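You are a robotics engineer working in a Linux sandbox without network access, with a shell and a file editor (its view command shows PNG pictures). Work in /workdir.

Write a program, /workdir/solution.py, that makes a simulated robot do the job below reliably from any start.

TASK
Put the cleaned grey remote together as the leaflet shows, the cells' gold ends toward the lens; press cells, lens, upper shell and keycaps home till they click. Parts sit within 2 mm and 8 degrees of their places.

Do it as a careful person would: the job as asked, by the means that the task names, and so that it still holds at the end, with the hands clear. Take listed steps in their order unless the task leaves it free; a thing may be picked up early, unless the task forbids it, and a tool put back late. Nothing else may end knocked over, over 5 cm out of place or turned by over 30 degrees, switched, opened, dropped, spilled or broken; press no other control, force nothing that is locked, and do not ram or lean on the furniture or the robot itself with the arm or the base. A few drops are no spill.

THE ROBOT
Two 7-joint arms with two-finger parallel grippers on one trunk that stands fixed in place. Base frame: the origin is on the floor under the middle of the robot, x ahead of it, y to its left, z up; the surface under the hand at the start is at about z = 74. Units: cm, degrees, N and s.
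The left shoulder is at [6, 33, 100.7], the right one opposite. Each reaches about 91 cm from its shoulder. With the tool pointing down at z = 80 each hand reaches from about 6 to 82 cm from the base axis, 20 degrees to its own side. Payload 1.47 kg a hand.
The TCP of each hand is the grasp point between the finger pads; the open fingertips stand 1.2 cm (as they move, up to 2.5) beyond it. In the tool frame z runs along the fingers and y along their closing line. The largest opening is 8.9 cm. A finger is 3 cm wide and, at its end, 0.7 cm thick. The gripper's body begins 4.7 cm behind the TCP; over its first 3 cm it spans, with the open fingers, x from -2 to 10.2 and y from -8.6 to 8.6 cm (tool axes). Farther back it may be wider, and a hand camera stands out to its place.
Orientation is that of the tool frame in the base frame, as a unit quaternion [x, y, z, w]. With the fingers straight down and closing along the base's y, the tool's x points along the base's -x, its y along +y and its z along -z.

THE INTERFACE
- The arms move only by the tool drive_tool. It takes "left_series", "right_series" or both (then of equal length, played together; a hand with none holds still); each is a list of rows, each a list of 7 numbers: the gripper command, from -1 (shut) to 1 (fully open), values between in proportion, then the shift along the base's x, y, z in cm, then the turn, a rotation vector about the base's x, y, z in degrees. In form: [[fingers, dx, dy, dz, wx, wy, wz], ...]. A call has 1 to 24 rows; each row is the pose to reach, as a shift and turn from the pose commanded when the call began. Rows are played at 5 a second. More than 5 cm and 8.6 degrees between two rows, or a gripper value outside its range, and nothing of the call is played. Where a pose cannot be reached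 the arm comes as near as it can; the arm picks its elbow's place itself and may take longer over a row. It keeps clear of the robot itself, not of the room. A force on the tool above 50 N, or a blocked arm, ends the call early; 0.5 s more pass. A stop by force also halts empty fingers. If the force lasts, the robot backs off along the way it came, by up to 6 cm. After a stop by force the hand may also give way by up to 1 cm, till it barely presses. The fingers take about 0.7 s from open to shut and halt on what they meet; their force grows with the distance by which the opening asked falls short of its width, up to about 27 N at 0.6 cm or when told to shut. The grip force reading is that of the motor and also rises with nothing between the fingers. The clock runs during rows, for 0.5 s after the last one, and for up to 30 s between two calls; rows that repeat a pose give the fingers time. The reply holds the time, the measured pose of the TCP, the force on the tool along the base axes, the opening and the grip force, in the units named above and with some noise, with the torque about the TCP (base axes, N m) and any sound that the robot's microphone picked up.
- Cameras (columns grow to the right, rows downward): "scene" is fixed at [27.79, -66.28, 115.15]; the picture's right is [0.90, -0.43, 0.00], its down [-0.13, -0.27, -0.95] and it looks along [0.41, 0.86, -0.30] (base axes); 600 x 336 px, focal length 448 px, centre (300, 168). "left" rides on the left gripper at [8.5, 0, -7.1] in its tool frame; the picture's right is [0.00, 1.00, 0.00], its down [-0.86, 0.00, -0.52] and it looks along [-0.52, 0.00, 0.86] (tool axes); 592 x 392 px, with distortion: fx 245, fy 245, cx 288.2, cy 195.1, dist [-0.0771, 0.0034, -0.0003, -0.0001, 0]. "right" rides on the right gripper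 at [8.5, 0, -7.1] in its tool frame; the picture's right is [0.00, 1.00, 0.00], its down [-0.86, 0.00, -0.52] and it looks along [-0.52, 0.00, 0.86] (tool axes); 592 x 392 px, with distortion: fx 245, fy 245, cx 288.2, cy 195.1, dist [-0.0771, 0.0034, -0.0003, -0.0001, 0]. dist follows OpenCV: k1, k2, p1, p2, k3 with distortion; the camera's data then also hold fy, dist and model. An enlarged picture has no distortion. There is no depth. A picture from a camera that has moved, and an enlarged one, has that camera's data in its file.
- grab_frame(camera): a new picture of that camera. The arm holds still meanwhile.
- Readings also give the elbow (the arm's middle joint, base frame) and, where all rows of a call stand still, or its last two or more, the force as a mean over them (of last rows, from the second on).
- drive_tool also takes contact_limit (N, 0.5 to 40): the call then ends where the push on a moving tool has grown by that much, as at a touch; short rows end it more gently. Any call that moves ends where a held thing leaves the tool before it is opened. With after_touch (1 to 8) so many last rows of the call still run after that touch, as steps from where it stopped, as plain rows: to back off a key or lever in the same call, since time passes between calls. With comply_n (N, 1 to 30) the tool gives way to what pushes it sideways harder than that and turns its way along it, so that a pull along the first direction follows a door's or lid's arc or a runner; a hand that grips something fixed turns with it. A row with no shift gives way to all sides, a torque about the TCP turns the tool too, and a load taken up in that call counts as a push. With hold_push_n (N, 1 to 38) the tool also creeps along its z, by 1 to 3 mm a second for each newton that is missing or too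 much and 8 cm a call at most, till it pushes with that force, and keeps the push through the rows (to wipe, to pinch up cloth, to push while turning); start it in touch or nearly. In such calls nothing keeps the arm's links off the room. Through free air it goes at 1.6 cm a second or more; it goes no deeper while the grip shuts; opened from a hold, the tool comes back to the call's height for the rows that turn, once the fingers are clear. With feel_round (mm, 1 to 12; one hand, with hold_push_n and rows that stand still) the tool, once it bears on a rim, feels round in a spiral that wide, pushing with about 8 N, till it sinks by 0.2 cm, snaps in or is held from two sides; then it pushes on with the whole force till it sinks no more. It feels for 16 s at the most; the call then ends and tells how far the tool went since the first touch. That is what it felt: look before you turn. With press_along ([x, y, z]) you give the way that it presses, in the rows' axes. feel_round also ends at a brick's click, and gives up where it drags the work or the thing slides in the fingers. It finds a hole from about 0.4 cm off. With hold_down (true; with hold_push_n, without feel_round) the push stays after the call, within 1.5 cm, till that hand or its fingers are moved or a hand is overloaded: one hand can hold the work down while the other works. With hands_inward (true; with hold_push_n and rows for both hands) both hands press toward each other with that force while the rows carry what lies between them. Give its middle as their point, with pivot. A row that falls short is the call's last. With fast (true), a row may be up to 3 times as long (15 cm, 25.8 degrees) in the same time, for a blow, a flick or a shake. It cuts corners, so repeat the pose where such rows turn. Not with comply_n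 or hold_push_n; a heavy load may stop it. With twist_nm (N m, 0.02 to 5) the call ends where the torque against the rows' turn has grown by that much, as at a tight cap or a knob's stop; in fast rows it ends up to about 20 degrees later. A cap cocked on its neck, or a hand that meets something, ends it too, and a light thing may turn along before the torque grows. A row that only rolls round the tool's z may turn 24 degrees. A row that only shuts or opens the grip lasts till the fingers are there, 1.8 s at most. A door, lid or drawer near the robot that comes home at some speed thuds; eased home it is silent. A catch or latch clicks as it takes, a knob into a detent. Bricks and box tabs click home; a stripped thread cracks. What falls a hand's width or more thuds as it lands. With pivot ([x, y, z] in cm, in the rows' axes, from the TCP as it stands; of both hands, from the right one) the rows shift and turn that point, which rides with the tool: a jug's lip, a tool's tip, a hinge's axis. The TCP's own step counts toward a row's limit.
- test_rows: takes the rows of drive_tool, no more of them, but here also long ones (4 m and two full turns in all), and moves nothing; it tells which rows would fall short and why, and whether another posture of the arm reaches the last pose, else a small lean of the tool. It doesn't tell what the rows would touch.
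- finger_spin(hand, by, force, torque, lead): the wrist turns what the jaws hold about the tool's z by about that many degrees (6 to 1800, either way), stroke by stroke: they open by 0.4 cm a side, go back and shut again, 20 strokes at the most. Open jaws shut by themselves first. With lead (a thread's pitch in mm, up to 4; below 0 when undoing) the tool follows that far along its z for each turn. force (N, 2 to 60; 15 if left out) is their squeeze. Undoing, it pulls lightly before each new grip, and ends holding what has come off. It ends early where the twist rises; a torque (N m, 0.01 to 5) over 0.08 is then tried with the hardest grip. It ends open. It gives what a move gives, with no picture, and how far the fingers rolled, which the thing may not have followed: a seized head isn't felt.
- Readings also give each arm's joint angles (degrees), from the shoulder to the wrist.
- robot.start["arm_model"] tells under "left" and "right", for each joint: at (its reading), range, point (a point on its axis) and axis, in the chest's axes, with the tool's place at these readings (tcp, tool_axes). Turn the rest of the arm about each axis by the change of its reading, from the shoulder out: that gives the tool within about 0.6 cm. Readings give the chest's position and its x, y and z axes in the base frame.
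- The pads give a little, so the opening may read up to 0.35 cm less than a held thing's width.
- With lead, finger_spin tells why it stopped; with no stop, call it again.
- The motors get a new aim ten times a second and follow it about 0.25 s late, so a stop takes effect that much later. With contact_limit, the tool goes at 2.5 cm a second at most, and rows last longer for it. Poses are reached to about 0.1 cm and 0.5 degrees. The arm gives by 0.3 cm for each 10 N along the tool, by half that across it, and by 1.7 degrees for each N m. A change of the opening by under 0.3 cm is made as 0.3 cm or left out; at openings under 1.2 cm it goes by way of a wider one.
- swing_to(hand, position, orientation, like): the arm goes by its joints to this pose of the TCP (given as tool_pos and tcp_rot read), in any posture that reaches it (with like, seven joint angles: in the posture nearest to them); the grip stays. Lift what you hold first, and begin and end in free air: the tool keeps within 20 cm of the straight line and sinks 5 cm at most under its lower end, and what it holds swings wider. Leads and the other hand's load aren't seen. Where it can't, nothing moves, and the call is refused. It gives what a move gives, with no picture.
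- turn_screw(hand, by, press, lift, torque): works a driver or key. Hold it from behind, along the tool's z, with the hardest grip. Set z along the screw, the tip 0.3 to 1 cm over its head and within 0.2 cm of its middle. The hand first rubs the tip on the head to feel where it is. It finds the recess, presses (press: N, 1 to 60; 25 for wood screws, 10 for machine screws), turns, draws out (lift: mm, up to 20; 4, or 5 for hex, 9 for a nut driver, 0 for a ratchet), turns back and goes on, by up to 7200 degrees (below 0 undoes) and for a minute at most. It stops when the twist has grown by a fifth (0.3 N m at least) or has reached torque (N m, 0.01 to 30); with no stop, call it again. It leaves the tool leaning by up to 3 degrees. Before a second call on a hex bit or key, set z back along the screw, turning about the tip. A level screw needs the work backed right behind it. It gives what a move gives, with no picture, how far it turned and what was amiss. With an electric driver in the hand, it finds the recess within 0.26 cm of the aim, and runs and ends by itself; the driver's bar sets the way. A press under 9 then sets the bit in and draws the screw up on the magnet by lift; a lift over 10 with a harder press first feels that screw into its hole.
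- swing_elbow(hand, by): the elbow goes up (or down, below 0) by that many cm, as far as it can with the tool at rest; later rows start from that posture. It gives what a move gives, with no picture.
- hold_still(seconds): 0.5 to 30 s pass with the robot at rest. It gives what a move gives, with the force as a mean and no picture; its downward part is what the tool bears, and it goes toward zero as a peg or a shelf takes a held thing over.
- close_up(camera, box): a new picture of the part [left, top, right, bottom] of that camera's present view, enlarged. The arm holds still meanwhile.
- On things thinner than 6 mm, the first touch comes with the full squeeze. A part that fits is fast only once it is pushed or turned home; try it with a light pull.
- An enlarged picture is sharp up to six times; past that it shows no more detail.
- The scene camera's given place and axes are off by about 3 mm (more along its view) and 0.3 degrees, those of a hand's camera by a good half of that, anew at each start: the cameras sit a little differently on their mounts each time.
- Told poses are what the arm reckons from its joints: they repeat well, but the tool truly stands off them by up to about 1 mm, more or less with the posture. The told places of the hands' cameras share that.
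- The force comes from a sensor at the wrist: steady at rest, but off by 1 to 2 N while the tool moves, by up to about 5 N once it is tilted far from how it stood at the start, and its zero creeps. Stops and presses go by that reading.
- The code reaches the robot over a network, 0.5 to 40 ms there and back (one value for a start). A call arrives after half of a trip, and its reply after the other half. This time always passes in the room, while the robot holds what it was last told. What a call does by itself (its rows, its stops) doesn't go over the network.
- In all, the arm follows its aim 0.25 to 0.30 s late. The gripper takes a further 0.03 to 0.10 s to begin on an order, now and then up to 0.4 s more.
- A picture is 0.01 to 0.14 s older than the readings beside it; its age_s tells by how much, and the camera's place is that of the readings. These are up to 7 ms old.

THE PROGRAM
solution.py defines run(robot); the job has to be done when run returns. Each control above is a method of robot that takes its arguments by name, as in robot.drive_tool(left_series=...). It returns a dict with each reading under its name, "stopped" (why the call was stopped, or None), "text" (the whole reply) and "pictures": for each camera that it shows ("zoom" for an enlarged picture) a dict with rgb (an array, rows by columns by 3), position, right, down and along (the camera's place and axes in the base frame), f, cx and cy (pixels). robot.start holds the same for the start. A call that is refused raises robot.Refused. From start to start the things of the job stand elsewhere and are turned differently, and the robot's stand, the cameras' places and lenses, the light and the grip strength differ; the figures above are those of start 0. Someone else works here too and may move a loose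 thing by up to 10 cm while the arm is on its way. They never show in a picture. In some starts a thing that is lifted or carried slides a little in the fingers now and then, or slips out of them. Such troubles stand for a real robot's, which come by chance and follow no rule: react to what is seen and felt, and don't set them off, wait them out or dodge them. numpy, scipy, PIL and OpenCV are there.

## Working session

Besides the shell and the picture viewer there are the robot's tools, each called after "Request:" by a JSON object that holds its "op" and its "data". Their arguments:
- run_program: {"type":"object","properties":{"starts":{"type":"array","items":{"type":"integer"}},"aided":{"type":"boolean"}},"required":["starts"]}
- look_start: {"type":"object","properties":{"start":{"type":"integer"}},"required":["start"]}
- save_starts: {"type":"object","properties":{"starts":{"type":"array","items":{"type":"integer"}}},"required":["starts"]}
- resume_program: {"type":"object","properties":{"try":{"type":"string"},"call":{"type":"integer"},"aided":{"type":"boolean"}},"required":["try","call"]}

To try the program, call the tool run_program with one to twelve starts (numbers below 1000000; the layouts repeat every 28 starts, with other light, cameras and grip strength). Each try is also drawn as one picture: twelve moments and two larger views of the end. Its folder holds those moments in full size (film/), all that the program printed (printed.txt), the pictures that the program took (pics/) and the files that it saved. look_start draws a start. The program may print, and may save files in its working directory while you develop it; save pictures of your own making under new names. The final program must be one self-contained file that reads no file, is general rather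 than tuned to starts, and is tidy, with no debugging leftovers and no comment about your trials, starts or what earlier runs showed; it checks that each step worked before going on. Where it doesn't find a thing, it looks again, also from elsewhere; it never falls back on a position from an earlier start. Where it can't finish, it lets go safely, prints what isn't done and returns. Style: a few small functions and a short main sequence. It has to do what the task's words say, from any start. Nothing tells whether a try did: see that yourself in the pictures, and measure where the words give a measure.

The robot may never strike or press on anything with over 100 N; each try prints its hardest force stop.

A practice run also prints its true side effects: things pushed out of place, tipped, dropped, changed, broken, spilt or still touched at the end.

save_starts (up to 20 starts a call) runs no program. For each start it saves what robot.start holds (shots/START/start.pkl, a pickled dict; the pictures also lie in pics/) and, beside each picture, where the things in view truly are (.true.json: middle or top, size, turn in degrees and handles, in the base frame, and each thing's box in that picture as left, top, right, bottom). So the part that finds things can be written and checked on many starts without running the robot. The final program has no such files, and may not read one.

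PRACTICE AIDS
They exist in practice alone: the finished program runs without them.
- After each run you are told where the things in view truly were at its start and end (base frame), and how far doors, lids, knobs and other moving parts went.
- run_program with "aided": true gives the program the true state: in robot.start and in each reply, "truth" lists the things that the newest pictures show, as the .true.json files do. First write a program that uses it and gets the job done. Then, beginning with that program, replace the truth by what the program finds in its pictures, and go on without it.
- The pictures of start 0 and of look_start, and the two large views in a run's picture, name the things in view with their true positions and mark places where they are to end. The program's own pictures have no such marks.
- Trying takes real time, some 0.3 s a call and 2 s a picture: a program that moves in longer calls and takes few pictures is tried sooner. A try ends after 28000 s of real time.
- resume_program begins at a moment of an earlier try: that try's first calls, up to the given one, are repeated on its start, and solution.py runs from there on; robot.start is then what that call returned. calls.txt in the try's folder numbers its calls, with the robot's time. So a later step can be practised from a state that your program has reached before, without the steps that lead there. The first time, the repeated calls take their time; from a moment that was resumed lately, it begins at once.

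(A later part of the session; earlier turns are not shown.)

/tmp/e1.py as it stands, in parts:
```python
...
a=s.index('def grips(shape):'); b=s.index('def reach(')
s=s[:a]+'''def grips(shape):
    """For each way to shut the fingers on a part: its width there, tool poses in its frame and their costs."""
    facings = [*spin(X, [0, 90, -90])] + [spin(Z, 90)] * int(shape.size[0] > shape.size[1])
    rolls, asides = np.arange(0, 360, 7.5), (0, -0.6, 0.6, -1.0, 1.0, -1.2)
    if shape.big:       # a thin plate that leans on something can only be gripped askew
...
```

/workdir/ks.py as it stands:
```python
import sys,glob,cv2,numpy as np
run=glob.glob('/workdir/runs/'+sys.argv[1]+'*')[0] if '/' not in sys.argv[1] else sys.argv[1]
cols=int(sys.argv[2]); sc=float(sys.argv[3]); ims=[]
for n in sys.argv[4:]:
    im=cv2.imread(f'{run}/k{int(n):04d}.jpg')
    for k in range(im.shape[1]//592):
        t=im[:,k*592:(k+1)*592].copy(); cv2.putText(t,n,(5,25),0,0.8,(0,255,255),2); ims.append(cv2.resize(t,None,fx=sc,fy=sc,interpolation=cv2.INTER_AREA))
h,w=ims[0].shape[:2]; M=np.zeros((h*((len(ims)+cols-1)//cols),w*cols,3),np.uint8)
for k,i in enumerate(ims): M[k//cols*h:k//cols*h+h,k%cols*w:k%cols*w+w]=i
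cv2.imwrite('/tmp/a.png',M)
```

Request:
{"op": "run_program", "data": {"starts": [224,225,228,231,232,234,237,241,242,243,246,248], "aided": true}}

```text
start 224: the program ran to its end; ended at 1015 s after 777 calls; force stops 0; side effects: none; picture: runs/029_start224/film.png
truly, at the start (base frame, cm): green circuit board middle [67.0, 28.0, 75.7], turned -90.0 degrees; cream key mat middle [67.0, 36.0, 75.7], turned -90.0 degrees; black and gold cell middle [80.1, -18.5, 75.1], turned -95.0 degrees; black and gold cell middle [75.2, -15.3, 75.4], turned 76.0 degrees; dark red lens middle [76.6, -21.9, 74.4], turned -167.0 degrees; upper remote shell middle [67.0, 19.8, 75.6], turned -90.0 degrees; round red keycap middle [59.0, -2.5, 75.5], turned -90.0 degrees; round black keycap middle [64.0, -6.5, 75.5], turned -90.0 degrees; long blue keycap middle [78.4, 13.0, 75.5], turned -169.0 degrees; long green keycap middle [66.8, -19.0, 75.5], turned 36.0 degrees; square orange keycap middle [59.0, -11.0, 75.5], turned -90.0 degrees; square yellow keycap middle [64.0, 2.0, 75.5], turned -90.0 degrees; round white keycap middle [59.0, 2.0, 75.5], turned -90.0 degrees; round white keycap middle [68.2, -2.0, 75.5], turned -90.0 degrees; round white keycap middle [64.5, -11.0, 75.5], turned -90.0 degrees; round white keycap middle [71.3, -2.9, 75.5], turned -84.0 degrees
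truly, at the end (base frame, cm): green circuit board middle [66.9, 9.9, 76.5], turned -90.0 degrees; cream key mat middle [67.0, 10.0, 76.7], turned -90.0 degrees; upper remote shell middle [67.0, 10.0, 76.9], turned -90.0 degrees; round red keycap middle [73.9, 11.3, 77.9], turned -76.0 degrees; round black keycap middle [73.9, 8.5, 77.9], turned -71.0 degrees; long blue keycap middle [70.2, 11.3, 77.9], turned 89.0 degrees; long green keycap middle [70.2, 8.5, 77.9], turned 90.0 degrees; square orange keycap middle [66.1, 11.4, 77.9], turned -90.0 degrees; square yellow keycap middle [66.1, 8.6, 77.9], turned -90.0 degrees; round white keycap middle [60.5, 11.4, 77.9], turned -80.0 degrees; round white keycap middle [63.3, 8.6, 77.9], turned -75.0 degrees; round white keycap middle [60.5, 8.6, 77.9], turned -92.0 degrees; round white keycap middle [63.3, 11.4, 77.9], turned -88.0 degrees
seated 16 calls 776 robot s 1014 real s 1302

start 225: the program ran to its end; ended at 947 s after 750 calls; force stops 0; side effects: none; picture: runs/029_start225/film.png
truly, at the start (base frame, cm): green circuit board middle [57.0, 13.0, 75.7], turned -90.0 degrees; cream key mat middle [57.0, 21.0, 75.7], turned -90.0 degrees; black and gold cell middle [59.1, -35.0, 75.4], turned -95.0 degrees; black and gold cell middle [69.7, -37.0, 74.5], turned 132.0 degrees; dark red lens middle [61.4, -31.3, 75.6], turned -76.0 degrees; upper remote shell middle [57.0, 4.8, 75.6], turned -90.0 degrees; round red keycap middle [49.0, -17.5, 75.5], turned -90.0 degrees; round black keycap middle [54.0, -21.5, 75.5], turned -90.0 degrees; long blue keycap middle [68.1, -31.9, 75.5], turned -36.0 degrees; long green keycap middle [50.4, -34.5, 75.5], turned -77.0 degrees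; square orange keycap middle [49.0, -26.0, 75.5], turned -90.0 degrees; square yellow keycap middle [54.0, -13.0, 75.5], turned -90.0 degrees; round white keycap middle [49.0, -13.0, 75.5], turned -90.0 degrees; round white keycap middle [58.2, -17.0, 75.5], turned -90.0 degrees; round white keycap middle [54.5, -26.0, 75.5], turned -90.0 degrees; round white keycap middle [67.3, -13.7, 75.5], turned 152.0 degrees
truly, at the end (base frame, cm): green circuit board middle [56.9, -5.0, 76.5], turned -90.0 degrees; cream key mat middle [56.9, -5.0, 76.7], turned -90.0 degrees; black and gold cell middle [54.0, -3.9, 75.7], turned -90.0 degrees; black and gold cell middle [54.0, -6.1, 75.7], turned -90.0 degrees; dark red lens middle [65.4, -5.0, 75.6], turned -90.0 degrees; upper remote shell middle [57.0, -5.0, 76.9], turned -90.0 degrees; round red keycap middle [63.9, -3.6, 77.9], turned -92.0 degrees; round black keycap middle [63.9, -6.4, 77.9], turned -71.0 degrees; long blue keycap middle [60.2, -3.6, 77.9], turned -90.0 degrees; long green keycap middle [60.2, -6.4, 77.9], turned -90.0 degrees; square orange keycap middle [56.1, -3.6, 77.9], turned -90.0 degrees; square yellow keycap middle [56.1, -6.4, 77.9], turned -90.0 degrees; round white keycap middle [50.5, -6.4, 77.9], turned -101.0 degrees; round white keycap middle [53.3, -3.6, 77.9], turned -98.0 degrees; round white keycap middle [53.3, -6.4, 77.9], turned -77.0 degrees; round white keycap middle [50.5, -3.6, 77.9], turned 125.0 degrees
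seated 16 calls 750 robot s 947 real s 1191

start 228: the program ran to its end; ended at 1022 s after 833 calls; force stops 0; side effects: none; picture: runs/029_start228/film.png
truly, at the start (base frame, cm): green circuit board middle [67.0, 23.0, 75.7], turned -90.0 degrees; cream key mat middle [67.0, 31.0, 75.7], turned -90.0 degrees; black and gold cell middle [55.7, -28.1, 74.5], turned 55.0 degrees; black and gold cell middle [77.6, -20.0, 75.4], turned -59.0 degrees; dark red lens middle [67.8, -22.8, 75.3], turned 128.0 degrees; upper remote shell middle [67.0, 14.8, 75.6], turned -90.0 degrees; round red keycap middle [59.0, -7.5, 75.5], turned -90.0 degrees; round black keycap middle [64.0, -11.5, 75.5], turned -90.0 degrees; long blue keycap middle [72.7, -20.9, 75.5], turned 21.0 degrees; long green keycap middle [78.8, -24.8, 75.5], turned 154.0 degrees; square orange keycap middle [59.0, -16.0, 75.5], turned -90.0 degrees; square yellow keycap middle [64.0, -3.0, 75.5], turned -90.0 degrees; round white keycap middle [59.0, -3.0, 75.5], turned -90.0 degrees; round white keycap middle [68.2, -7.0, 75.5], turned -90.0 degrees; round white keycap middle [64.5, -16.0, 75.5], turned -90.0 degrees; round white keycap middle [61.1, -23.6, 75.5], turned 65.0 degrees
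truly, at the end (base frame, cm): green circuit board middle [66.9, 5.0, 76.5], turned -90.0 degrees; cream key mat middle [67.0, 5.1, 76.7], turned -90.0 degrees; black and gold cell middle [64.0, 3.9, 75.7], turned 90.0 degrees; black and gold cell middle [64.0, 6.1, 75.7], turned -90.0 degrees; dark red lens middle [75.4, 5.0, 75.6], turned 90.0 degrees; upper remote shell middle [67.0, 5.0, 76.9], turned -90.0 degrees; round red keycap middle [73.9, 6.4, 77.9], turned -68.0 degrees; round black keycap middle [73.9, 3.6, 77.9], turned -88.0 degrees; long blue keycap middle [70.2, 6.4, 77.9], turned 90.0 degrees; long green keycap middle [70.2, 3.6, 77.9], turned 90.0 degrees; square orange keycap middle [66.1, 6.4, 77.9], turned -89.0 degrees; square yellow keycap middle [66.1, 3.6, 77.9], turned -90.0 degrees; round white keycap middle [63.3, 6.4, 77.9], turned -71.0 degrees; round white keycap middle [60.5, 3.6, 77.9], turned -136.0 degrees; round white keycap middle [60.5, 6.4, 77.9], turned -92.0 degrees; round white keycap middle [63.3, 3.6, 77.9], turned 64.0 degrees
white keycap: the fingers missed it
seated 16 calls 833 robot s 1022 real s 1316

start 231: the program ran to its end; ended at 1128 s after 880 calls; force stops 0; side effects: none; picture: runs/029_start231/film.png
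truly, at the start (base frame, cm): green circuit board middle [67.0, 28.0, 75.7], turned -90.0 degrees; cream key mat middle [67.0, 36.0, 75.7], turned -90.0 degrees; black and gold cell middle [68.5, -27.3, 74.5], turned -107.0 degrees; black and gold cell middle [71.6, -3.5, 75.4], turned 6.0 degrees; dark red lens middle [57.9, -18.8, 75.3], turned -16.0 degrees; upper remote shell middle [67.0, 19.8, 75.6], turned -90.0 degrees; round red keycap middle [59.0, -2.5, 75.5], turned -90.0 degrees; round black keycap middle [64.0, -6.5, 75.5], turned -90.0 degrees; long blue keycap middle [75.9, -9.2, 75.5], turned -136.0 degrees; long green keycap middle [78.5, -2.4, 75.5], turned -60.0 degrees; square orange keycap middle [59.0, -11.0, 75.5], turned -90.0 degrees; square yellow keycap middle [64.0, 2.0, 75.5], turned -90.0 degrees; round white keycap middle [59.0, 2.0, 75.5], turned -90.0 degrees; round white keycap middle [68.2, -2.0, 75.5], turned -90.0 degrees; round white keycap middle [64.5, -11.0, 75.5], turned -90.0 degrees; round white keycap middle [71.8, -14.4, 75.5], turned 94.0 degrees
truly, at the end (base frame, cm): green circuit board middle [67.0, 10.0, 76.5], turned -90.0 degrees; cream key mat middle [67.0, 9.9, 76.7], turned -90.0 degrees; black and gold cell middle [64.0, 8.9, 75.8], turned -90.0 degrees; black and gold cell middle [64.0, 11.1, 75.7], turned -90.0 degrees; dark red lens middle [75.4, 10.0, 75.6], turned 90.0 degrees; upper remote shell middle [67.0, 10.0, 76.9], turned -90.0 degrees; round red keycap middle [73.9, 11.4, 77.9], turned -68.0 degrees; round black keycap middle [73.9, 8.6, 77.9], turned -69.0 degrees; long blue keycap middle [70.2, 11.4, 77.9], turned -90.0 degrees; long green keycap middle [70.2, 8.6, 77.9], turned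 -91.0 degrees; square orange keycap middle [66.1, 11.4, 77.9], turned -90.0 degrees; square yellow keycap middle [66.1, 8.6, 77.9], turned -90.0 degrees; round white keycap middle [63.3, 11.4, 77.9], turned -17.0 degrees; round white keycap middle [60.5, 8.6, 77.9], turned -64.0 degrees; round white keycap middle [60.5, 11.4, 77.9], turned -73.0 degrees; round white keycap middle [63.3, 8.6, 77.9], turned 126.0 degrees
white keycap: it no longer lies where it was
something white: the left arm is held up
seated 16 calls 877 robot s 1128 real s 1386

start 232: the program ran to its end; ended at 1072 s after 858 calls; force stops 0; side effects: none; picture: runs/029_start232/film.png
truly, at the start (base frame, cm): green circuit board middle [62.0, 33.0, 75.7], turned -90.0 degrees; cream key mat middle [62.0, 41.0, 75.7], turned -90.0 degrees; black and gold cell middle [52.5, -14.8, 75.4], turned -19.0 degrees; black and gold cell middle [70.5, -17.6, 75.0], turned -47.0 degrees; dark red lens middle [57.3, -14.7, 75.3], turned 75.0 degrees; upper remote shell middle [62.0, 24.8, 75.6], turned -90.0 degrees; round red keycap middle [54.0, 2.5, 75.5], turned -90.0 degrees; round black keycap middle [59.0, -1.5, 75.5], turned -90.0 degrees; long blue keycap middle [73.4, 17.3, 75.5], turned -14.0 degrees; long green keycap middle [71.9, 1.5, 75.5], turned 29.0 degrees; square orange keycap middle [54.0, -6.0, 75.5], turned -90.0 degrees; square yellow keycap middle [59.0, 7.0, 75.5], turned -90.0 degrees; round white keycap middle [54.0, 7.0, 75.5], turned -90.0 degrees; round white keycap middle [63.2, 3.0, 75.5], turned -90.0 degrees; round white keycap middle [59.5, -6.0, 75.5], turned -90.0 degrees; round white keycap middle [62.7, -13.2, 75.5], turned 129.0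 degrees
truly, at the end (base frame, cm): green circuit board middle [61.9, 15.0, 76.5], turned -90.0 degrees; cream key mat middle [62.0, 15.0, 76.7], turned -90.0 degrees; black and gold cell middle [59.0, 13.9, 75.7], turned -90.0 degrees; black and gold cell middle [59.0, 16.1, 75.7], turned 90.0 degrees; dark red lens middle [70.4, 15.0, 75.6], turned 90.0 degrees; upper remote shell middle [62.0, 15.0, 76.9], turned -90.0 degrees; round red keycap middle [68.9, 16.4, 77.9], turned -61.0 degrees; round black keycap middle [68.9, 13.6, 77.9], turned -81.0 degrees; long blue keycap middle [65.2, 16.4, 77.9], turned -90.0 degrees; long green keycap middle [65.2, 13.6, 77.9], turned 90.0 degrees; square orange keycap middle [61.1, 16.4, 77.9], turned 0.0 degrees; square yellow keycap middle [61.1, 13.6, 77.9], turned -90.0 degrees; round white keycap middle [55.5, 16.4, 77.9], turned -76.0 degrees; round white keycap middle [58.3, 16.4, 77.9], turned -81.0 degrees; round white keycap middle [55.5, 13.6, 77.9], turned -66.0 degrees; round white keycap middle [58.3, 13.6, 77.9], turned 159.0 degrees
green keycap: it does not go into its seat
blue keycap: it has shifted in the fingers
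seated 16 calls 858 robot s 1072 real s 1355

start 234: the program ran to its end; ended at 1153 s after 914 calls; force stops 0; side effects: none; picture: runs/029_start234/film.png
truly, at the start (base frame, cm): green circuit board middle [67.0, 28.0, 75.7], turned -90.0 degrees; cream key mat middle [67.0, 36.0, 75.7], turned -90.0 degrees; black and gold cell middle [76.5, -20.6, 75.4], turned 5.0 degrees; black and gold cell middle [54.2, -20.9, 74.5], turned -173.0 degrees; dark red lens middle [77.4, -7.2, 75.3], turned -58.0 degrees; upper remote shell middle [67.0, 19.8, 75.6], turned -90.0 degrees; round red keycap middle [59.0, -2.5, 75.5], turned -90.0 degrees; round black keycap middle [64.0, -6.5, 75.5], turned -90.0 degrees; long blue keycap middle [77.4, 1.3, 75.5], turned 142.0 degrees; long green keycap middle [80.6, -12.7, 74.7], turned -174.0 degrees; square orange keycap middle [59.0, -11.0, 75.5], turned -90.0 degrees; square yellow keycap middle [64.0, 2.0, 75.5], turned -90.0 degrees; round white keycap middle [59.0, 2.0, 75.5], turned -90.0 degrees; round white keycap middle [68.2, -2.0, 75.5], turned -90.0 degrees; round white keycap middle [64.5, -11.0, 75.5], turned -90.0 degrees; round white keycap middle [60.8, -18.2, 75.5], turned 43.0 degrees
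truly, at the end (base frame, cm): green circuit board middle [66.9, 10.1, 76.5], turned -90.0 degrees; cream key mat middle [66.9, 10.0, 76.7], turned -90.0 degrees; black and gold cell middle [64.0, 8.9, 75.7], turned -89.0 degrees; black and gold cell middle [64.0, 11.1, 75.7], turned -90.0 degrees; upper remote shell middle [67.0, 10.0, 76.9], turned -90.0 degrees; round red keycap middle [73.9, 11.4, 77.9], turned -71.0 degrees; round black keycap middle [73.9, 8.6, 77.9], turned -75.0 degrees; long blue keycap middle [70.2, 11.4, 77.9], turned 90.0 degrees; long green keycap middle [70.2, 8.6, 77.9], turned -90.0 degrees; square orange keycap middle [66.1, 11.4, 77.9], turned -90.0 degrees; square yellow keycap middle [66.1, 8.6, 77.9], turned -90.0 degrees; round white keycap middle [63.3, 8.6, 77.9], turned -80.0 degrees; round white keycap middle [63.3, 11.4, 77.9], turned -77.0 degrees; round white keycap middle [60.5, 8.6, 77.9], turned -98.0 degrees; round white keycap middle [60.5, 11.4, 77.9], turned 66.0 degrees; lower remote shell middle [67.0, 10.0, 75.9], turned -90.0 degrees
circuit board: it slipped out of the fingers
seated 16 calls 914 robot s 1153 real s 1421

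start 237: the program ran to its end; ended at 1018 s after 796 calls; force stops 0; side effects: none; picture: runs/029_start237/film.png
truly, at the start (base frame, cm): green circuit board middle [67.0, 13.0, 75.7], turned -90.0 degrees; cream key mat middle [67.0, 21.0, 75.7], turned -90.0 degrees; black and gold cell middle [75.7, -23.9, 75.4], turned -128.0 degrees; black and gold cell middle [78.9, -28.4, 75.4], turned -90.0 degrees; dark red lens middle [63.5, -36.5, 75.0], turned 98.0 degrees; upper remote shell middle [67.0, 4.8, 75.6], turned -90.0 degrees; round red keycap middle [59.0, -17.5, 75.5], turned -90.0 degrees; round black keycap middle [64.0, -21.5, 75.5], turned -90.0 degrees; long blue keycap middle [77.6, -16.4, 75.5], turned -95.0 degrees; long green keycap middle [74.9, -34.5, 75.5], turned -5.0 degrees; square orange keycap middle [59.0, -26.0, 75.5], turned -90.0 degrees; square yellow keycap middle [64.0, -13.0, 75.5], turned -90.0 degrees; round white keycap middle [59.0, -13.0, 75.5], turned -90.0 degrees; round white keycap middle [68.2, -17.0, 75.5], turned -90.0 degrees; round white keycap middle [64.5, -26.0, 75.5], turned -90.0 degrees; round white keycap middle [53.8, -33.1, 74.8], turned 87.0 degrees
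truly, at the end (base frame, cm): green circuit board middle [67.0, -5.0, 76.5], turned -90.0 degrees; cream key mat middle [67.0, -5.0, 76.7], turned -90.0 degrees; dark red lens middle [75.4, -5.0, 75.6], turned -90.0 degrees; upper remote shell middle [67.0, -5.0, 76.9], turned -90.0 degrees; round red keycap middle [73.9, -3.6, 77.9], turned -74.0 degrees; round black keycap middle [73.9, -6.4, 77.9], turned -86.0 degrees; long blue keycap middle [70.2, -3.6, 77.9], turned -90.0 degrees; long green keycap middle [70.2, -6.4, 77.9], turned 91.0 degrees; square orange keycap middle [66.1, -3.6, 77.9], turned -90.0 degrees; square yellow keycap middle [66.1, -6.4, 77.9], turned -90.0 degrees; round white keycap middle [60.5, -3.6, 77.9], turned -103.0 degrees; round white keycap middle [63.3, -3.6, 77.9], turned -83.0 degrees; round white keycap middle [63.3, -6.4, 77.9], turned -84.0 degrees; round white keycap middle [60.5, -6.4, 77.9], turned 113.0 degrees; lower remote shell middle [67.0, -5.0, 75.9], turned -90.0 degrees; repair plate middle [67.0, -5.0, 74.8], turned -90.0 degrees
seated 16 calls 796 robot s 1018 real s 1345

start 241: the program ran to its end; ended at 988 s after 775 calls; force stops 0; side effects: none; picture: runs/029_start241/film.png
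truly, at the start (base frame, cm): green circuit board middle [62.0, 28.0, 75.7], turned -90.0 degrees; cream key mat middle [62.0, 36.0, 75.7], turned -90.0 degrees; black and gold cell middle [72.9, -3.4, 75.4], turned 75.0 degrees; black and gold cell middle [54.7, -19.4, 75.4], turned -94.0 degrees; dark red lens middle [49.5, -18.5, 75.0], turned -176.0 degrees; upper remote shell middle [62.0, 19.8, 75.6], turned -90.0 degrees; round red keycap middle [54.0, -2.5, 75.5], turned -90.0 degrees; round black keycap middle [59.0, -6.5, 75.5], turned -90.0 degrees; long blue keycap middle [67.6, -10.5, 75.7], turned 130.0 degrees; long green keycap middle [64.9, -19.0, 75.5], turned -106.0 degrees; square orange keycap middle [54.0, -11.0, 75.5], turned -90.0 degrees; square yellow keycap middle [59.0, 2.0, 75.5], turned -90.0 degrees; round white keycap middle [54.0, 2.0, 75.5], turned -90.0 degrees; round white keycap middle [63.2, -2.0, 75.5], turned -90.0 degrees; round white keycap middle [59.5, -11.0, 75.5], turned -90.0 degrees; round white keycap middle [60.3, -17.2, 75.5], turned 127.0 degrees
truly, at the end (base frame, cm): green circuit board middle [62.0, 9.9, 76.5], turned -90.0 degrees; cream key mat middle [62.0, 10.0, 76.7], turned -90.0 degrees; black and gold cell middle [59.0, 8.9, 75.7], turned -90.0 degrees; black and gold cell middle [59.0, 11.1, 75.7], turned -90.0 degrees; dark red lens middle [70.4, 10.0, 75.6], turned -90.0 degrees; upper remote shell middle [62.0, 10.0, 76.9], turned -90.0 degrees; round red keycap middle [68.9, 11.3, 77.9], turned -70.0 degrees; round black keycap middle [68.9, 8.5, 77.9], turned -62.0 degrees; long blue keycap middle [65.2, 11.4, 77.9], turned 90.0 degrees; long green keycap middle [65.2, 8.6, 77.9], turned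 -90.0 degrees; square orange keycap middle [61.1, 11.4, 77.9], turned -90.0 degrees; square yellow keycap middle [61.1, 8.6, 77.9], turned -91.0 degrees; round white keycap middle [58.3, 8.6, 77.9], turned -112.0 degrees; round white keycap middle [55.5, 11.4, 77.9], turned -110.0 degrees; round white keycap middle [55.5, 8.6, 77.9], turned -107.0 degrees; round white keycap middle [58.3, 11.4, 77.9], turned 120.0 degrees
seated 16 calls 775 robot s 988 real s 1267

start 242: the program ran to its end; ended at 1005 s after 775 calls; force stops 0; side effects: none; picture: runs/029_start242/film.png
truly, at the start (base frame, cm): green circuit board middle [57.0, 23.0, 75.7], turned -90.0 degrees; cream key mat middle [57.0, 31.0, 75.7], turned -90.0 degrees; black and gold cell middle [67.3, -14.0, 75.4], turned 4.0 degrees; black and gold cell middle [59.4, -29.4, 74.5], turned 118.0 degrees; dark red lens middle [69.9, -21.1, 74.4], turned 112.0 degrees; upper remote shell middle [57.0, 14.8, 75.6], turned -90.0 degrees; round red keycap middle [49.0, -7.5, 75.5], turned -90.0 degrees; round black keycap middle [54.0, -11.5, 75.5], turned -90.0 degrees; long blue keycap middle [57.8, -21.9, 75.5], turned -161.0 degrees; long green keycap middle [45.9, -27.3, 74.6], turned 100.0 degrees; square orange keycap middle [49.0, -16.0, 75.5], turned -90.0 degrees; square yellow keycap middle [54.0, -3.0, 75.5], turned -90.0 degrees; round white keycap middle [49.0, -3.0, 75.5], turned -90.0 degrees; round white keycap middle [58.2, -7.0, 75.5], turned -90.0 degrees; round white keycap middle [54.5, -16.0, 75.5], turned -90.0 degrees; round white keycap middle [63.6, -20.2, 75.5], turned 24.0 degrees
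truly, at the end (base frame, cm): green circuit board middle [56.9, 5.0, 76.5], turned -90.0 degrees; cream key mat middle [56.9, 5.0, 76.7], turned -90.0 degrees; black and gold cell middle [54.0, 6.1, 75.7], turned -90.0 degrees; black and gold cell middle [54.0, 3.9, 75.7], turned -90.0 degrees; dark red lens middle [65.4, 5.0, 75.6], turned -90.0 degrees; upper remote shell middle [57.0, 5.0, 76.9], turned -90.0 degrees; round red keycap middle [63.9, 6.4, 77.9], turned -66.0 degrees; round black keycap middle [63.9, 3.6, 77.9], turned -70.0 degrees; long blue keycap middle [60.2, 6.4, 77.9], turned -90.0 degrees; long green keycap middle [60.2, 3.6, 77.9], turned 90.0 degrees; square orange keycap middle [56.1, 6.4, 77.9], turned -90.0 degrees; square yellow keycap middle [56.1, 3.6, 77.9], turned -90.0 degrees; round white keycap middle [50.5, 3.6, 77.9], turned -108.0 degrees; round white keycap middle [53.3, 6.4, 77.9], turned -98.0 degrees; round white keycap middle [53.3, 3.6, 77.9], turned -95.0 degrees; round white keycap middle [50.5, 6.4, 77.9], turned 23.0 degrees
lens: the fingers met something on their way down
seated 16 calls 775 robot s 1005 real s 1299

start 243: the program ran to its end; ended at 926 s after 736 calls; force stops 0; side effects: none; picture: runs/029_start243/film.png
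truly, at the start (base frame, cm): green circuit board middle [62.0, 23.0, 75.7], turned -90.0 degrees; cream key mat middle [62.0, 31.0, 75.7], turned -90.0 degrees; black and gold cell middle [50.8, -25.1, 75.4], turned -121.0 degrees; black and gold cell middle [63.0, -21.3, 75.4], turned 82.0 degrees; dark red lens middle [68.6, -6.9, 75.3], turned -173.0 degrees; upper remote shell middle [62.0, 14.8, 75.6], turned -90.0 degrees; round red keycap middle [54.0, -7.5, 75.5], turned -90.0 degrees; round black keycap middle [59.0, -11.5, 75.5], turned -90.0 degrees; long blue keycap middle [70.9, -13.6, 75.5], turned 5.0 degrees; long green keycap middle [68.4, -27.1, 74.6], turned -93.0 degrees; square orange keycap middle [54.0, -16.0, 75.5], turned -90.0 degrees; square yellow keycap middle [59.0, -3.0, 75.5], turned -90.0 degrees; round white keycap middle [54.0, -3.0, 75.5], turned -90.0 degrees; round white keycap middle [63.2, -7.0, 75.5], turned -90.0 degrees; round white keycap middle [59.5, -16.0, 75.5], turned -90.0 degrees; round white keycap middle [74.8, -26.8, 74.6], turned -103.0 degrees
truly, at the end (base frame, cm): green circuit board middle [61.9, 5.0, 76.5], turned -90.0 degrees; cream key mat middle [61.9, 4.9, 76.7], turned -90.0 degrees; black and gold cell middle [59.0, 6.1, 75.7], turned -90.0 degrees; black and gold cell middle [59.0, 3.9, 75.7], turned -90.0 degrees; upper remote shell middle [62.0, 5.0, 76.9], turned -90.0 degrees; round red keycap middle [68.9, 6.4, 77.9], turned -67.0 degrees; round black keycap middle [68.9, 3.6, 77.9], turned -78.0 degrees; long blue keycap middle [65.2, 6.4, 77.9], turned -90.0 degrees; long green keycap middle [65.2, 3.6, 77.9], turned -90.0 degrees; square orange keycap middle [61.1, 6.4, 77.9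], turned -90.0 degrees; square yellow keycap middle [61.1, 3.6, 77.9], turned -91.0 degrees; round white keycap middle [58.3, 3.6, 77.9], turned -109.0 degrees; round white keycap middle [58.3, 6.4, 77.9], turned -93.0 degrees; round white keycap middle [55.5, 6.4, 77.9], turned -99.0 degrees; round white keycap middle [55.5, 3.6, 77.9], turned -55.0 degrees; lower remote shell middle [62.0, 5.0, 75.9], turned -90.0 degrees
seated 16 calls 736 robot s 926 real s 1225

start 246: the program ran to its end; ended at 948 s after 740 calls; force stops 0; side effects: none; picture: runs/029_start246/film.png
truly, at the start (base frame, cm): green circuit board middle [62.0, 13.0, 75.7], turned -90.0 degrees; cream key mat middle [62.0, 21.0, 75.7], turned -90.0 degrees; black and gold cell middle [71.2, -25.6, 75.6], turned -84.0 degrees; black and gold cell middle [70.9, -22.7, 75.4], turned 103.0 degrees; dark red lens middle [71.1, -35.7, 75.3], turned 115.0 degrees; upper remote shell middle [62.0, 4.8, 75.6], turned -90.0 degrees; round red keycap middle [54.0, -17.5, 75.5], turned -90.0 degrees; round black keycap middle [59.0, -21.5, 75.5], turned -90.0 degrees; long blue keycap middle [68.0, -13.0, 75.5], turned -90.0 degrees; long green keycap middle [68.0, -18.6, 75.5], turned 38.0 degrees; square orange keycap middle [54.0, -26.0, 75.5], turned -90.0 degrees; square yellow keycap middle [59.0, -13.0, 75.5], turned -90.0 degrees; round white keycap middle [54.0, -13.0, 75.5], turned -90.0 degrees; round white keycap middle [63.2, -17.0, 75.5], turned -90.0 degrees; round white keycap middle [59.5, -26.0, 75.5], turned -90.0 degrees; round white keycap middle [58.4, -35.0, 75.5], turned 92.0 degrees
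truly, at the end (base frame, cm): green circuit board middle [62.0, -5.0, 76.5], turned -90.0 degrees; cream key mat middle [62.0, -5.0, 76.7], turned -90.0 degrees; black and gold cell middle [59.0, -6.1, 75.7], turned -90.0 degrees; black and gold cell middle [59.0, -3.9, 75.7], turned -90.0 degrees; dark red lens middle [70.4, -5.0, 75.6], turned 92.0 degrees; upper remote shell middle [62.0, -5.0, 76.9], turned -90.0 degrees; round red keycap middle [68.9, -3.6, 77.9], turned -90.0 degrees; round black keycap middle [68.9, -6.4, 77.9], turned -72.0 degrees; long blue keycap middle [65.2, -3.6, 77.9], turned -90.0 degrees; long green keycap middle [65.2, -6.4, 77.9], turned 90.0 degrees; square orange keycap middle [61.1, -3.6, 77.9], turned -90.0 degrees; square yellow keycap middle [61.1, -6.4, 77.9], turned -90.0 degrees; round white keycap middle [55.5, -6.4, 77.9], turned -101.0 degrees; round white keycap middle [58.3, -3.6, 77.9], turned -85.0 degrees; round white keycap middle [58.3, -6.4, 77.9], turned -85.0 degrees; round white keycap middle [55.5, -3.6, 77.9], turned 108.0 degrees
seated 16 calls 740 robot s 948 real s 1265

start 248: the program ran to its end; ended at 1016 s after 796 calls; force stops 1, the hardest at 50 N; side effects: none; picture: runs/029_start248/film.png
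truly, at the start (base frame, cm): green circuit board middle [67.0, 33.0, 75.7], turned -90.0 degrees; cream key mat middle [67.0, 41.0, 75.7], turned -90.0 degrees; black and gold cell middle [75.3, -15.8, 75.4], turned -114.0 degrees; black and gold cell middle [76.4, -7.1, 75.4], turned 70.0 degrees; dark red lens middle [74.6, -2.1, 75.3], turned 66.0 degrees; upper remote shell middle [67.0, 24.8, 75.6], turned -90.0 degrees; round red keycap middle [59.0, 2.5, 75.5], turned -90.0 degrees; round black keycap middle [64.0, -1.5, 75.5], turned -90.0 degrees; long blue keycap middle [73.0, 7.0, 75.5], turned -90.0 degrees; long green keycap middle [68.1, -12.3, 75.5], turned -11.0 degrees; square orange keycap middle [59.0, -6.0, 75.5], turned -90.0 degrees; square yellow keycap middle [64.0, 7.0, 75.5], turned -90.0 degrees; round white keycap middle [59.0, 7.0, 75.5], turned -90.0 degrees; round white keycap middle [68.2, 3.0, 75.5], turned -90.0 degrees; round white keycap middle [64.5, -6.0, 75.5], turned -90.0 degrees; round white keycap middle [55.2, -14.9, 75.5], turned -50.0 degrees
truly, at the end (base frame, cm): green circuit board middle [66.9, 15.0, 76.5], turned -90.0 degrees; cream key mat middle [67.0, 15.1, 76.7], turned -90.0 degrees; black and gold cell middle [64.0, 13.9, 75.7], turned -141.0 degrees; dark red lens middle [75.4, 15.0, 75.6], turned 90.0 degrees; upper remote shell middle [67.0, 15.0, 76.9], turned -90.0 degrees; round red keycap middle [73.9, 16.4, 77.9], turned -68.0 degrees; round black keycap middle [73.9, 13.6, 77.9], turned -77.0 degrees; long blue keycap middle [70.2, 16.4, 77.9], turned -91.0 degrees; long green keycap middle [70.2, 13.6, 77.9], turned -90.0 degrees; square orange keycap middle [66.1, 16.4, 77.9], turned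 -90.0 degrees; square yellow keycap middle [66.1, 13.6, 77.9], turned -90.0 degrees; round white keycap middle [63.3, 13.6, 77.9], turned -75.0 degrees; round white keycap middle [63.3, 16.4, 77.9], turned -86.0 degrees; round white keycap middle [60.5, 16.4, 77.9], turned -66.0 degrees; round white keycap middle [60.5, 13.6, 77.9], turned -25.0 degrees
cell: it does not go into its seat
seated 16 calls 796 robot s 1016 real s 1295
```

```bash
cd /workdir; python3 lg.py 029 | cut -c1-150; awk '/HOME cell/{n++} n<2' runs/029_start248/dev.log | tail -n +11 | sed 's/stopped in row.*//; s/  */ /g' | cut -c1-170
```

```text
== 029_start224
[83] REFUSED swing [12.7 62.8 4.7 45.8 -4.6 71.5 -149.9] [25.22 58.11 14.89 57.58 0. 56.99 32.57] [64.67 10.42 81.93]
[162] PLAN lens right cost 15.3 w 2.0 direct False [-1.2 -0. 2.35] tilts 0 0
[776] !!! seated 16 calls 776 robot s 1014 real s 1302
== 029_start225
[68]  n 2 tilt 1 q 0.87 ev 196 157 truth dark red lens [61.4, -31.3, 75.6] err [-0.09 0. -0.25] tilt 0 0
[105] PLAN cell right cost 11.9 w 4.35 direct False [-0.6 0. 2.13] tilts 0 0
[750] !!! seated 16 calls 750 robot s 947 real s 1191
== 029_start228
[731] !!! white keycap: the fingers missed it
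[735] absent white [68.26 -7.07 75.55]
[738] absent white [59.74 17.08 75.62]
[741] absent white [60.46 30.84 75.62]
[744] absent white [60.01 29.15 75.62]
[784] survey
[833] !!! seated 16 calls 833 robot s 1022 real s 1316
== 029_start231
[59] absent gold [58.67 -11.11 75.62]
[599] !!! white keycap: it no longer lies where it was
[603] absent white [68.14 -1.99 75.55]
[740] absent white [60.42 36.01 75.62]
[759] REFUSED swing [-21.9 -30.3 0.1 136.1 0.1 74.5 -22.1] [80.76 41.38 0.79 84.9 -20. 70.16 3.46] [21.3 -21.87 80.31]
[761] REFUSED swing [35.8 42.3 53.3 99.1 -48.2 78.9 27.1] [80.76 41.38 0.79 84.9 -20. 70.16 3.46] [21.3 -21.87 80.31]
[763] REFUSED swing [35.8 42.3 53.3 99.1 -48.2 78.9 27.1] [80.76 41.38 0.79 84.9 -20. 70.16 3.46] [21.3 -21.87 80.31]
[765] !!! something white: the left arm is held up
[770] absent white [37.36 -30.67 75.62]
[830] survey
[877] !!! seated 16 calls 877 robot s 1128 real s 1386
== 029_start232
[104]  n 2 tilt 90 q 0.78 ev 238 -4 truth black and gold cell [52.5, -14.8, 75.4] err [0.03 -0.21 0.02] tilt 0 90
[428] !!! green keycap: it does not go into its seat
[502] !!! blue keycap: it has shifted in the fingers
[601] absent orange [54.1 -6.08 75.62]
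[641] survey
[858] !!! seated 16 calls 858 robot s 1072 real s 1355
== 029_start234
[62] PLAN cell right cost 11.5 w 4.35 direct False [0.6 0. 2.13] tilts 0 15
[247] STOP swing_to stopped (left hand): the held thing left the tool; the commanded pose is now the measured one
[247] !!! circuit board: it slipped out of the fingers
[464] PLAN green keycap right cost 25.4 w 3.6 direct False [-1.2 0. 1.98] tilts 30 30
[493] PLAN green keycap left cost 14.1 w 3.6 direct False [-1. -0. 1.98] tilts 0 62
[568] absent blue [77.34 1.44 75.62]
[608] survey
[914] !!! seated 16 calls 914 robot s 1153 real s 1421
== 029_start237
[153] PLAN lens right cost 12.2 w 0.8 direct False [-0. 0. 2.78] tilts 4 15
[432] absent green [60.2 13.08 75.62]
[726] PLAN white keycap right cost 15.9 w 1.6 direct False [-0.6 0. 2.42] tilts 45 15
[796] !!! seated 16 calls 796 robot s 1018 real s 1345
== 029_start241
[150] PLAN lens right cost 11.8 w 0.8 direct False [0. 0. 2.7] tilts 3 15
[213] big [15. 4.4 0.2] [62.08 28.21 75.6 ] q 0.82 ev 391 144 truth green circuit board [62.0, 28.0, 75.7] err [0.09 0.21 -0. ] tilt 0 0
[285] big [15. 4.4 0.3] [62.1 10.23 76.74] q 0.80 ev 344 78 truth cream key mat [62.0, 10.0, 76.7] err [0.1 0.23 0.04] tilt 0 1
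[291] big [17.6 5.8 1.5] [62.04 20.04 75.65] q 0.82 ev 454 147 truth upper remote shell [62.0, 19.8, 75.6] err [0.03 0.24 0.05] tilt 0 0
[775] !!! seated 16 calls 775 robot s 988 real s 1267
== 029_start242
[155] PLAN lens right cost 17.5 w 2.0 direct False [-1.2 0. 2.57] tilts 8 62
[162] !!! lens: the fingers met something on their way down
[171] PLAN lens right cost 16.7 w 2.0 direct False [-1.2 0. 2.5] tilts 8 62
[775] !!! seated 16 calls 775 robot s 1005 real s 1299
== 029_start243
[736] !!! seated 16 calls 736 robot s 926 real s 1225
== 029_start246
[370] black keycap shorts 0.21 0.09
[740] !!! seated 16 calls 740 robot s 948 real s 1265
== 029_start248
[129] in hand [0.01 -0. -0.03] q 0.49 [0.14 -0. -0.13] pitch -3.4 q 0.73
[129] !!! cell: it does not go into its seat
[229] STOP drive_tool stopped in row 1 (left hand): the force on the tool passed its limit at 50 N (the readings are from after the stop); the command
[796] !!! seated 16 calls 796 robot s 1016 real s 1295
[50 41s] region [66.93 33.18 75.2 ] {'any': 66, 'teal': 0, 'wood': 0, 'green': 61, 'cream': 0, 'grey': 0}
[50 41s] region [67.18 41.28 75.2 ] {'any': 72, 'teal': 0, 'wood': 0, 'green': 0, 'cream': 68, 'grey': 4}
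[50 41s] spots grey[67. 15.2]0.1 grey[67.2 24.9]0.0 green[67.1 33.2]0.1 cream[67.2 41.3]0.0 black[ 74.5 -15.6]0.2 black[77.4 -7.1]0.0 black[64.1 -1.4]0.4 blue[72.9 7.1]1.
[56 48s] big [17.6 5.8 2.4] [66.98 15.08 74.97] q 0.78 ev 869 332
[56 48s] at [66.98 15.08 74.9 ] tilt 0
[62 55s] small gold [1.04 1.04 4.35] n 2 tilt 90 q 0.79 ev 309 12
[62 55s] truth black and gold cell [75.3, -15.8, 75.4] err [-0.05 0.09 0.02] tilt 0 90
[62 55s] PLAN cell right cost 4.4 w 1.044 direct True [-1.2 0. 2.19] tilts 21 21
[66 60s] remote [ 0.04 -0.06 0. ] [ 0. -0. 0.02] q 0.81 d 0.06
[69 63s] relook [ 0. -0.11 -0. ] q 0.86
[73 70s] descend [ 0.01 -0.08 0.03] [-0.2 0.6 -0.1] None
[74 71s] closed 1.05 [0. 0.6 0. ]
[78 75s] in hand [-0.03 0.02 -0.01] q 0.81 [-0.03 0.02 -0.01] pitch -0.1 q 0.81
[84 84s] descend [-0.02 0.01 -0.01] [-0.5 0.4 0.1] 
[84 84s] short -0.01 rest 0
[95 104s] descend [ 0.04 -0.03 -0.04] [-0.2 -0.2 0.7] 
[99 107s] heard snap
[99 107s] pressed True [-0.02 -0. -0.5 ] [ 1.1 -0.2 6.9] 1.0
[100 109s] HOME cell
[108 118s] small gold [1.04 1.04 4.35] n 2 tilt 89 q 0.83 ev 390 -10
[108 118s] truth black and gold cell [76.4, -7.1, 75.4] err [0.08 0.1 0.02] tilt 3 90
[108 118s] PLAN cell left cost 11.0 w 1.044 direct True [0. 0. 2.64] tilts 22 23
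[114 129s] remote [0.02 0.01 0. ] [-0. -0. -0.13] q 0.74 d 0.05
[119 138s] relook [-0.03 -0.03 0. ] q 0.85
[122 144s] descend [-0.05 -0.05 -0.05] [ 0.1 -0.1 0.8] None
[123 145s] closed 1.05 [ 0.3 -2.5 2.3]
[129 154s] in hand [ 0.01 -0. -0.03] q 0.49 [ 0.14 -0. -0.13] pitch -3.4 q 0.73
[129 154s] SLID
[129 154s] !!! cell: it does not go into its seat
[136 169s] descend [-0.05 -0.05 -0.02] [0. 0.3 0.8] 
[144 176s] small gold [1.04 1.04 4.35] n 2 tilt 90 q 0.74 ev 280 -43
[144 176s] truth black and gold cell [48.4, -3.4, 74.5] err [0.12 0.06 0.02] tilt 81 90
[144 176s] PLAN cell right cost 7.2 w 1.044 direct True [1. 0. 2.64] tilts 15 15
[150 186s] remote [-0.01 -0.03 0. ] [ 0. -0. 0.01] q 0.72 d 0.05
[153 191s] relook [-0.09 -0.06 0. ] q 0.78
[156 198s] descend [-0.07 -0.03 0.01] [-0.3 0. 0.6] 
[157 199s] closed 1.05 [-0.5 0. 0. ]
[163 208s] in hand [0.02 0. 0.01] q 0.80 [0.02 0. 0.01] pitch 0.1 q 0.80
[166 215s] descend [0.03 0. 0.02] [-0.2 0.4 0.9] 
[166 215s] short 0.02 rest 0
[176 232s] descend [ 0.06 -0.01 -0.01] [0.1 0. 0.9] 
[180 235s] heard snap
[180 235s] pressed True [ 0.05 0. -0.43] [ 1.2 -0.5 6.2] 1.0
```

```bash
cd /workdir && f(){ sed 's/stopped in row.*//; s/  */ /g; s/ [0-9]*s\]/]/' | cut -c1-150; }; awk -F'[[ ]' '$2>=218 && $2<=262' runs/029_start248/dev.log | f; echo; awk -F'[[ ]' '$2>=405 && $2<=545' runs/029_start232/dev.log | grep -vE "small|relook|descend|heard" | f; python3 ks.py 029_start248 3 0.75 129 $(grep -E "\] remote" runs/029_start248/dev.log | sed -n '5p' | sed 's/\[\([0-9]*\) .*/\1/'); cp /tmp/a.png /tmp/b.png; python3 ks.py 029_start232 3 0.75 428 502; python3 -c "
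import cv2,numpy as np
cv2.imwrite('/tmp/a.png',np.hstack([cv2.imread('/tmp/b.png')[:,:888],cv2.imread('/tmp/a.png')[:,:888]]))"
```

```text
[225] descend [ 0. 0. -0.01] [0.2 0.1 1.4] 
[229] heard snap
[229] STOP drive_tool 
[229] pressed True [-0.11 -0.04 -0.1 ] [-0.8 0.6 1.8] 1.0
[230] HOME lens
[236] big [15. 4.4 0.2] [67.04 33.18 75.66] q 0.80 ev 349 122
[236] truth green circuit board [67.0, 33.0, 75.7] err [ 0.04 0.17 -0. ] tilt 0 0
[236] PLAN circuit board left cost 2.5 w 4.400000000000002 direct True [-0. -0. 2.04] tilts 0 0
[240] remote [0.01 0. 0. ] [ 0. 0. -0.43] q 0.73 d 0.03
[243] relook [ 0.01 -0.05 -0. ] q 0.75
[249] descend [-0. 0.01 -0.09] [ 0.1 -0.2 0.3] None
[250] closed 4.4 [ 0.2 -0.2 0.5]
[258] in hand [-0.01 -0.02 0.03] q 0.70 [-0.03 -0.02 0.06] pitch 0.1 q 0.70
[261] descend [ 0. -0.04 0.25] [0.6 0. 0.4] 
[261] short 0.25 rest 0.25

[406] short 0.27 rest 0
[408] in hand [-0. -0.02 -0.01] q 0.79 [ 0. -0.02 -0.02] pitch 0.1 q 0.79
[411] short 0.28 rest 0
[413] in hand [0.02 0.01 0.01] q 0.79 [ 0.05 0.01 -0.04] pitch -0.1 q 0.82
[416] short 0.27 rest 0
[418] in hand [ 0.01 -0.01 -0.02] q 0.83 [ 0.03 -0.01 -0.03] pitch -0.2 q 0.83
[421] short 0.3 rest 0
[423] in hand [-0.01 0. -0.01] q 0.81 [-0.03 0.01 0.02] pitch 0.2 q 0.79
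[427] short 0.31 rest 0
[428] !!! green keycap: it does not go into its seat
[442] truth long green keycap [55.0, 0.0, 75.5] err [0.1 0.01 0.06] tilt 0 0
[442] PLAN green keycap left cost -2.7 w 3.6 direct True [ 0. -0. 2.35] tilts 0 0
[446] remote [-0.09 0.16 0. ] [-0. 0. 0.22] q 0.92 d 0.11
[453] closed 3.6 [-0.6 0. 0. ]
[457] in hand [-0.01 -0.03 -0.02] q 0.89 [ 0. -0.03 -0.04] pitch 0.3 q 0.89
[460] short 0.07 rest 0
[474] pressed True [-0.04 0.04 -0.07] [-1.8 1.1 14. ] 1.25
[475] HOME green keycap
[483] truth long blue keycap [73.4, 17.3, 75.5] err [0.04 0.02 0.06] tilt 0 0
[483] PLAN blue keycap left cost 0.0 w 3.6 direct True [ 0. -0. 2.43] tilts 0 0
[487] remote [-0.11 0.19 0. ] [ 0. -0. 0.23] q 0.92 d 0.05
[496] closed 3.6 [-0.3 -0.3 0.4]
[502] in hand [ 0.09 -0. 0.02] q 0.26 [ 0.26 -0.01 -0.2 ] pitch 0.7 q 0.29
[502] !!! blue keycap: it has shifted in the fingers
[517] truth long blue keycap [64.0, 24.0, 75.5] err [0.02 0.07 0.05] tilt 0 0
[517] PLAN blue keycap left cost -1.9 w 3.6 direct True [-0.6 -0. 2.35] tilts 0 0
[521] remote [-0.1 0.22 0. ] [ 0. -0. 0.18] q 0.93 d 0.05
[531] closed 3.6 [-0.4 -0.4 0. ]
[535] in hand [ 0.03 -0.04 -0.03] q 0.86 [ 0.05 -0.04 -0.05] pitch 0.4 q 0.86
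[538] short 0.2 rest 0[ WARN:0@0.007] global loadsave.cpp:275 findDecoder imread_('/workdir/runs/029_start232/k0428.jpg'): can't open/read file: check file path/integrity
Traceback (most recent call last):
  File "/workdir/ks.py", line 6, in <module>
    for k in range(im.shape[1]//592):
                   ^^^^^^^^
AttributeError: 'NoneType' object has no attribute 'shape'
```

View /tmp/a.png

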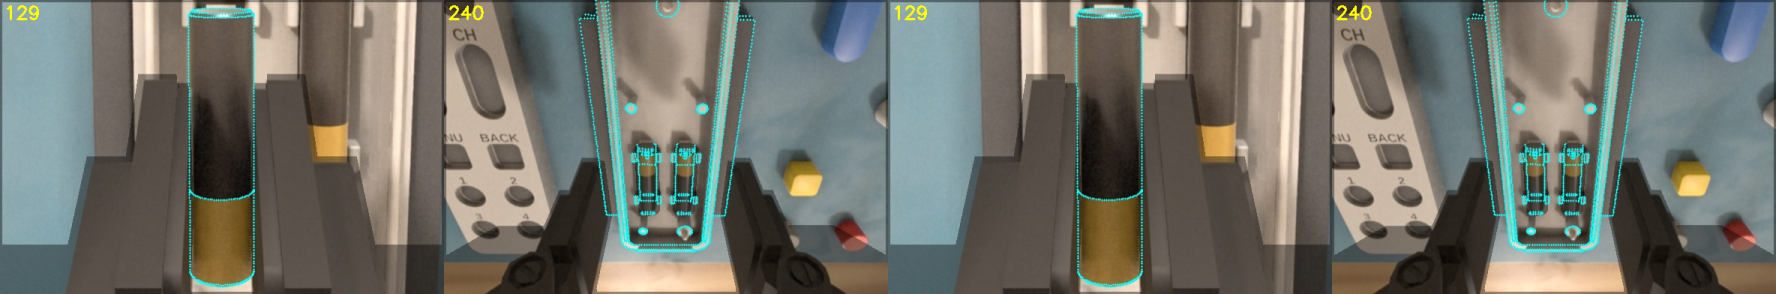

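```bash
cd /workdir && f(){ sed 's/stopped in row.*//; s/  */ /g; s/ [0-9]*s\]/]/' | cut -c1-150; }; grep gauge runs/029_start232/dev.log; awk -F'[[ ]' '$2>=378 && $2<=412' runs/029_start232/dev.log | grep -vE "heard" | f; awk -F'[[ ]' '$2>=483 && $2<=502' runs/029_start232/dev.log | f;  grep -E "\] (remote|short)" runs/029_start232/dev.log | f | awk '/remote/{printf "\n%s",$0} /short/{printf " | %s",$3}'; ls runs/029_start232 | grep -E "k0(39|40|49|50)" | tr '\n' ' '; python3 ks.py 029_start232 3 0.75 $(ls runs/029_start232 | grep -E "k0(38|39|40|49|50)" | tr -d 'k.jpg' | tail -7)
```

```text
[25 22s] gauge left [ 0.14 -0.04 -0.1 ] [0.03 0.02 0.01] [237.95 254.59 262.07]
[50 40s] gauge right [-0.11 -0.28  0.09] [0.01 0.02 0.01] [162.72 171.33 170.23]
[383] small green [3.6 1.5 1.31] n 2 tilt 0 q 0.87 ev 403 307
[383] truth long green keycap [71.9, 1.5, 75.5] err [0.07 0.05 0.06] tilt 0 0
[383] PLAN green keycap left cost 1.1 w 1.5 direct True [0. 0. 2.57] tilts 8 8
[389] remote [-0.11 0.15 0. ] [ 0. -0. 0.13] q 0.91 d 0.18
[392] relook [0. 0.01 0. ] q 0.64
[395] descend [ 0.04 0.04 -0.03] [-0.1 -0.2 0. ] None
[396] closed 1.52 [-0.3 -0.1 0.1]
[400] in hand [-0.01 0.01 -0.01] q 0.78 [-0. 0.01 -0.01] pitch 0.6 q 0.78
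[406] descend [ 0.03 -0.04 0.27] [-0.1 0.1 0.2] 
[406] short 0.27 rest 0
[408] in hand [-0. -0.02 -0.01] q 0.79 [ 0. -0.02 -0.02] pitch 0.1 q 0.79
[411] descend [-0.01 0.03 0.28] [-0.2 -0.2 0. ] 
[411] short 0.28 rest 0
[483] small blue [3.6 1.5 1.31] n 2 tilt 0 q 0.78 ev 296 205
[483] truth long blue keycap [73.4, 17.3, 75.5] err [0.04 0.02 0.06] tilt 0 0
[483] PLAN blue keycap left cost 0.0 w 3.6 direct True [ 0. -0. 2.43] tilts 0 0
[487] remote [-0.11 0.19 0. ] [ 0. -0. 0.23] q 0.92 d 0.05
[490] relook [-0. 0.06 0. ] q 0.80
[495] descend [-0.01 -0.01 0.01] [-0.2 -0.3 0.3] None
[496] closed 3.6 [-0.3 -0.3 0.4]
[502] in hand [ 0.09 -0. 0.02] q 0.26 [ 0.26 -0.01 -0.2 ] pitch 0.7 q 0.29
[502] !!! blue keycap: it has shifted in the fingers

[66] remote [-0.04 0.02 0. ] [-0. -0. 0.05] q 0.84 d 0.07 | 0.02
[110] remote [-0.13 0.21 0. ] [-0. 0. 0.16] q 0.72 d 0.04 | 0.0
[157] remote [-0.16 0.23 0. ] [ 0. -0. 0.15] q 0.62 d 0.06 | 0.67
[199] remote [-0.19 0.26 0. ] [-0. 0. 0.09] q 0.77 d 0.06 | 0.22
[235] remote [-0.11 0.23 0. ] [ 0. -0. 0.13] q 0.80 d 0.03 | 0.29
[271] remote [-0.14 0.22 0. ] [-0. 0. 0.15] q 0.85 d 0.06 | 0.06
[314] remote [-0.14 0.27 0. ] [-0. -0. 0.2] q 0.83 d 0.05 | 0.06
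[349] remote [-0.16 0.26 0. ] [-0. -0. 0.23] q 0.89 d 0.07 | 0.06
[389] remote [-0.11 0.15 0. ] [ 0. -0. 0.13] q 0.91 d 0.18 | 0.27 | 0.28 | 0.27 | 0.3 | 0.31
[446] remote [-0.09 0.16 0. ] [-0. 0. 0.22] q 0.92 d 0.11 | 0.07
[487] remote [-0.11 0.19 0. ] [ 0. -0. 0.23] q 0.92 d 0.05
[521] remote [-0.1 0.22 0. ] [ 0. -0. 0.18] q 0.93 d 0.05 | 0.2
[562] remote [-0.17 0.22 0. ] [-0. 0. 0.2] q 0.93 d 0.08 | 0.07
[653] remote [-0.15 0.25 0. ] [-0. -0. 0.22] q 0.89 d 0.09 | 0.07
[693] remote [-0.13 0.22 0. ] [-0. 0. 0.19] q 0.93 d 0.05 | 0.06
[734] remote [-0.12 0.21 0. ] [-0. 0. 0.17] q 0.83 d 0.05 | 0.11
[773] remote [-0.14 0.22 0. ] [-0. 0. 0.2] q 0.91 d 0.07 | 0.04
[819] remote [-0.15 0.23 0. ] [-0. 0. 0.14] q 0.78 d 0.06 | 0.07k0392.jpg k0400.jpg k0408.jpg k0490.jpg k0502.jpg 
```

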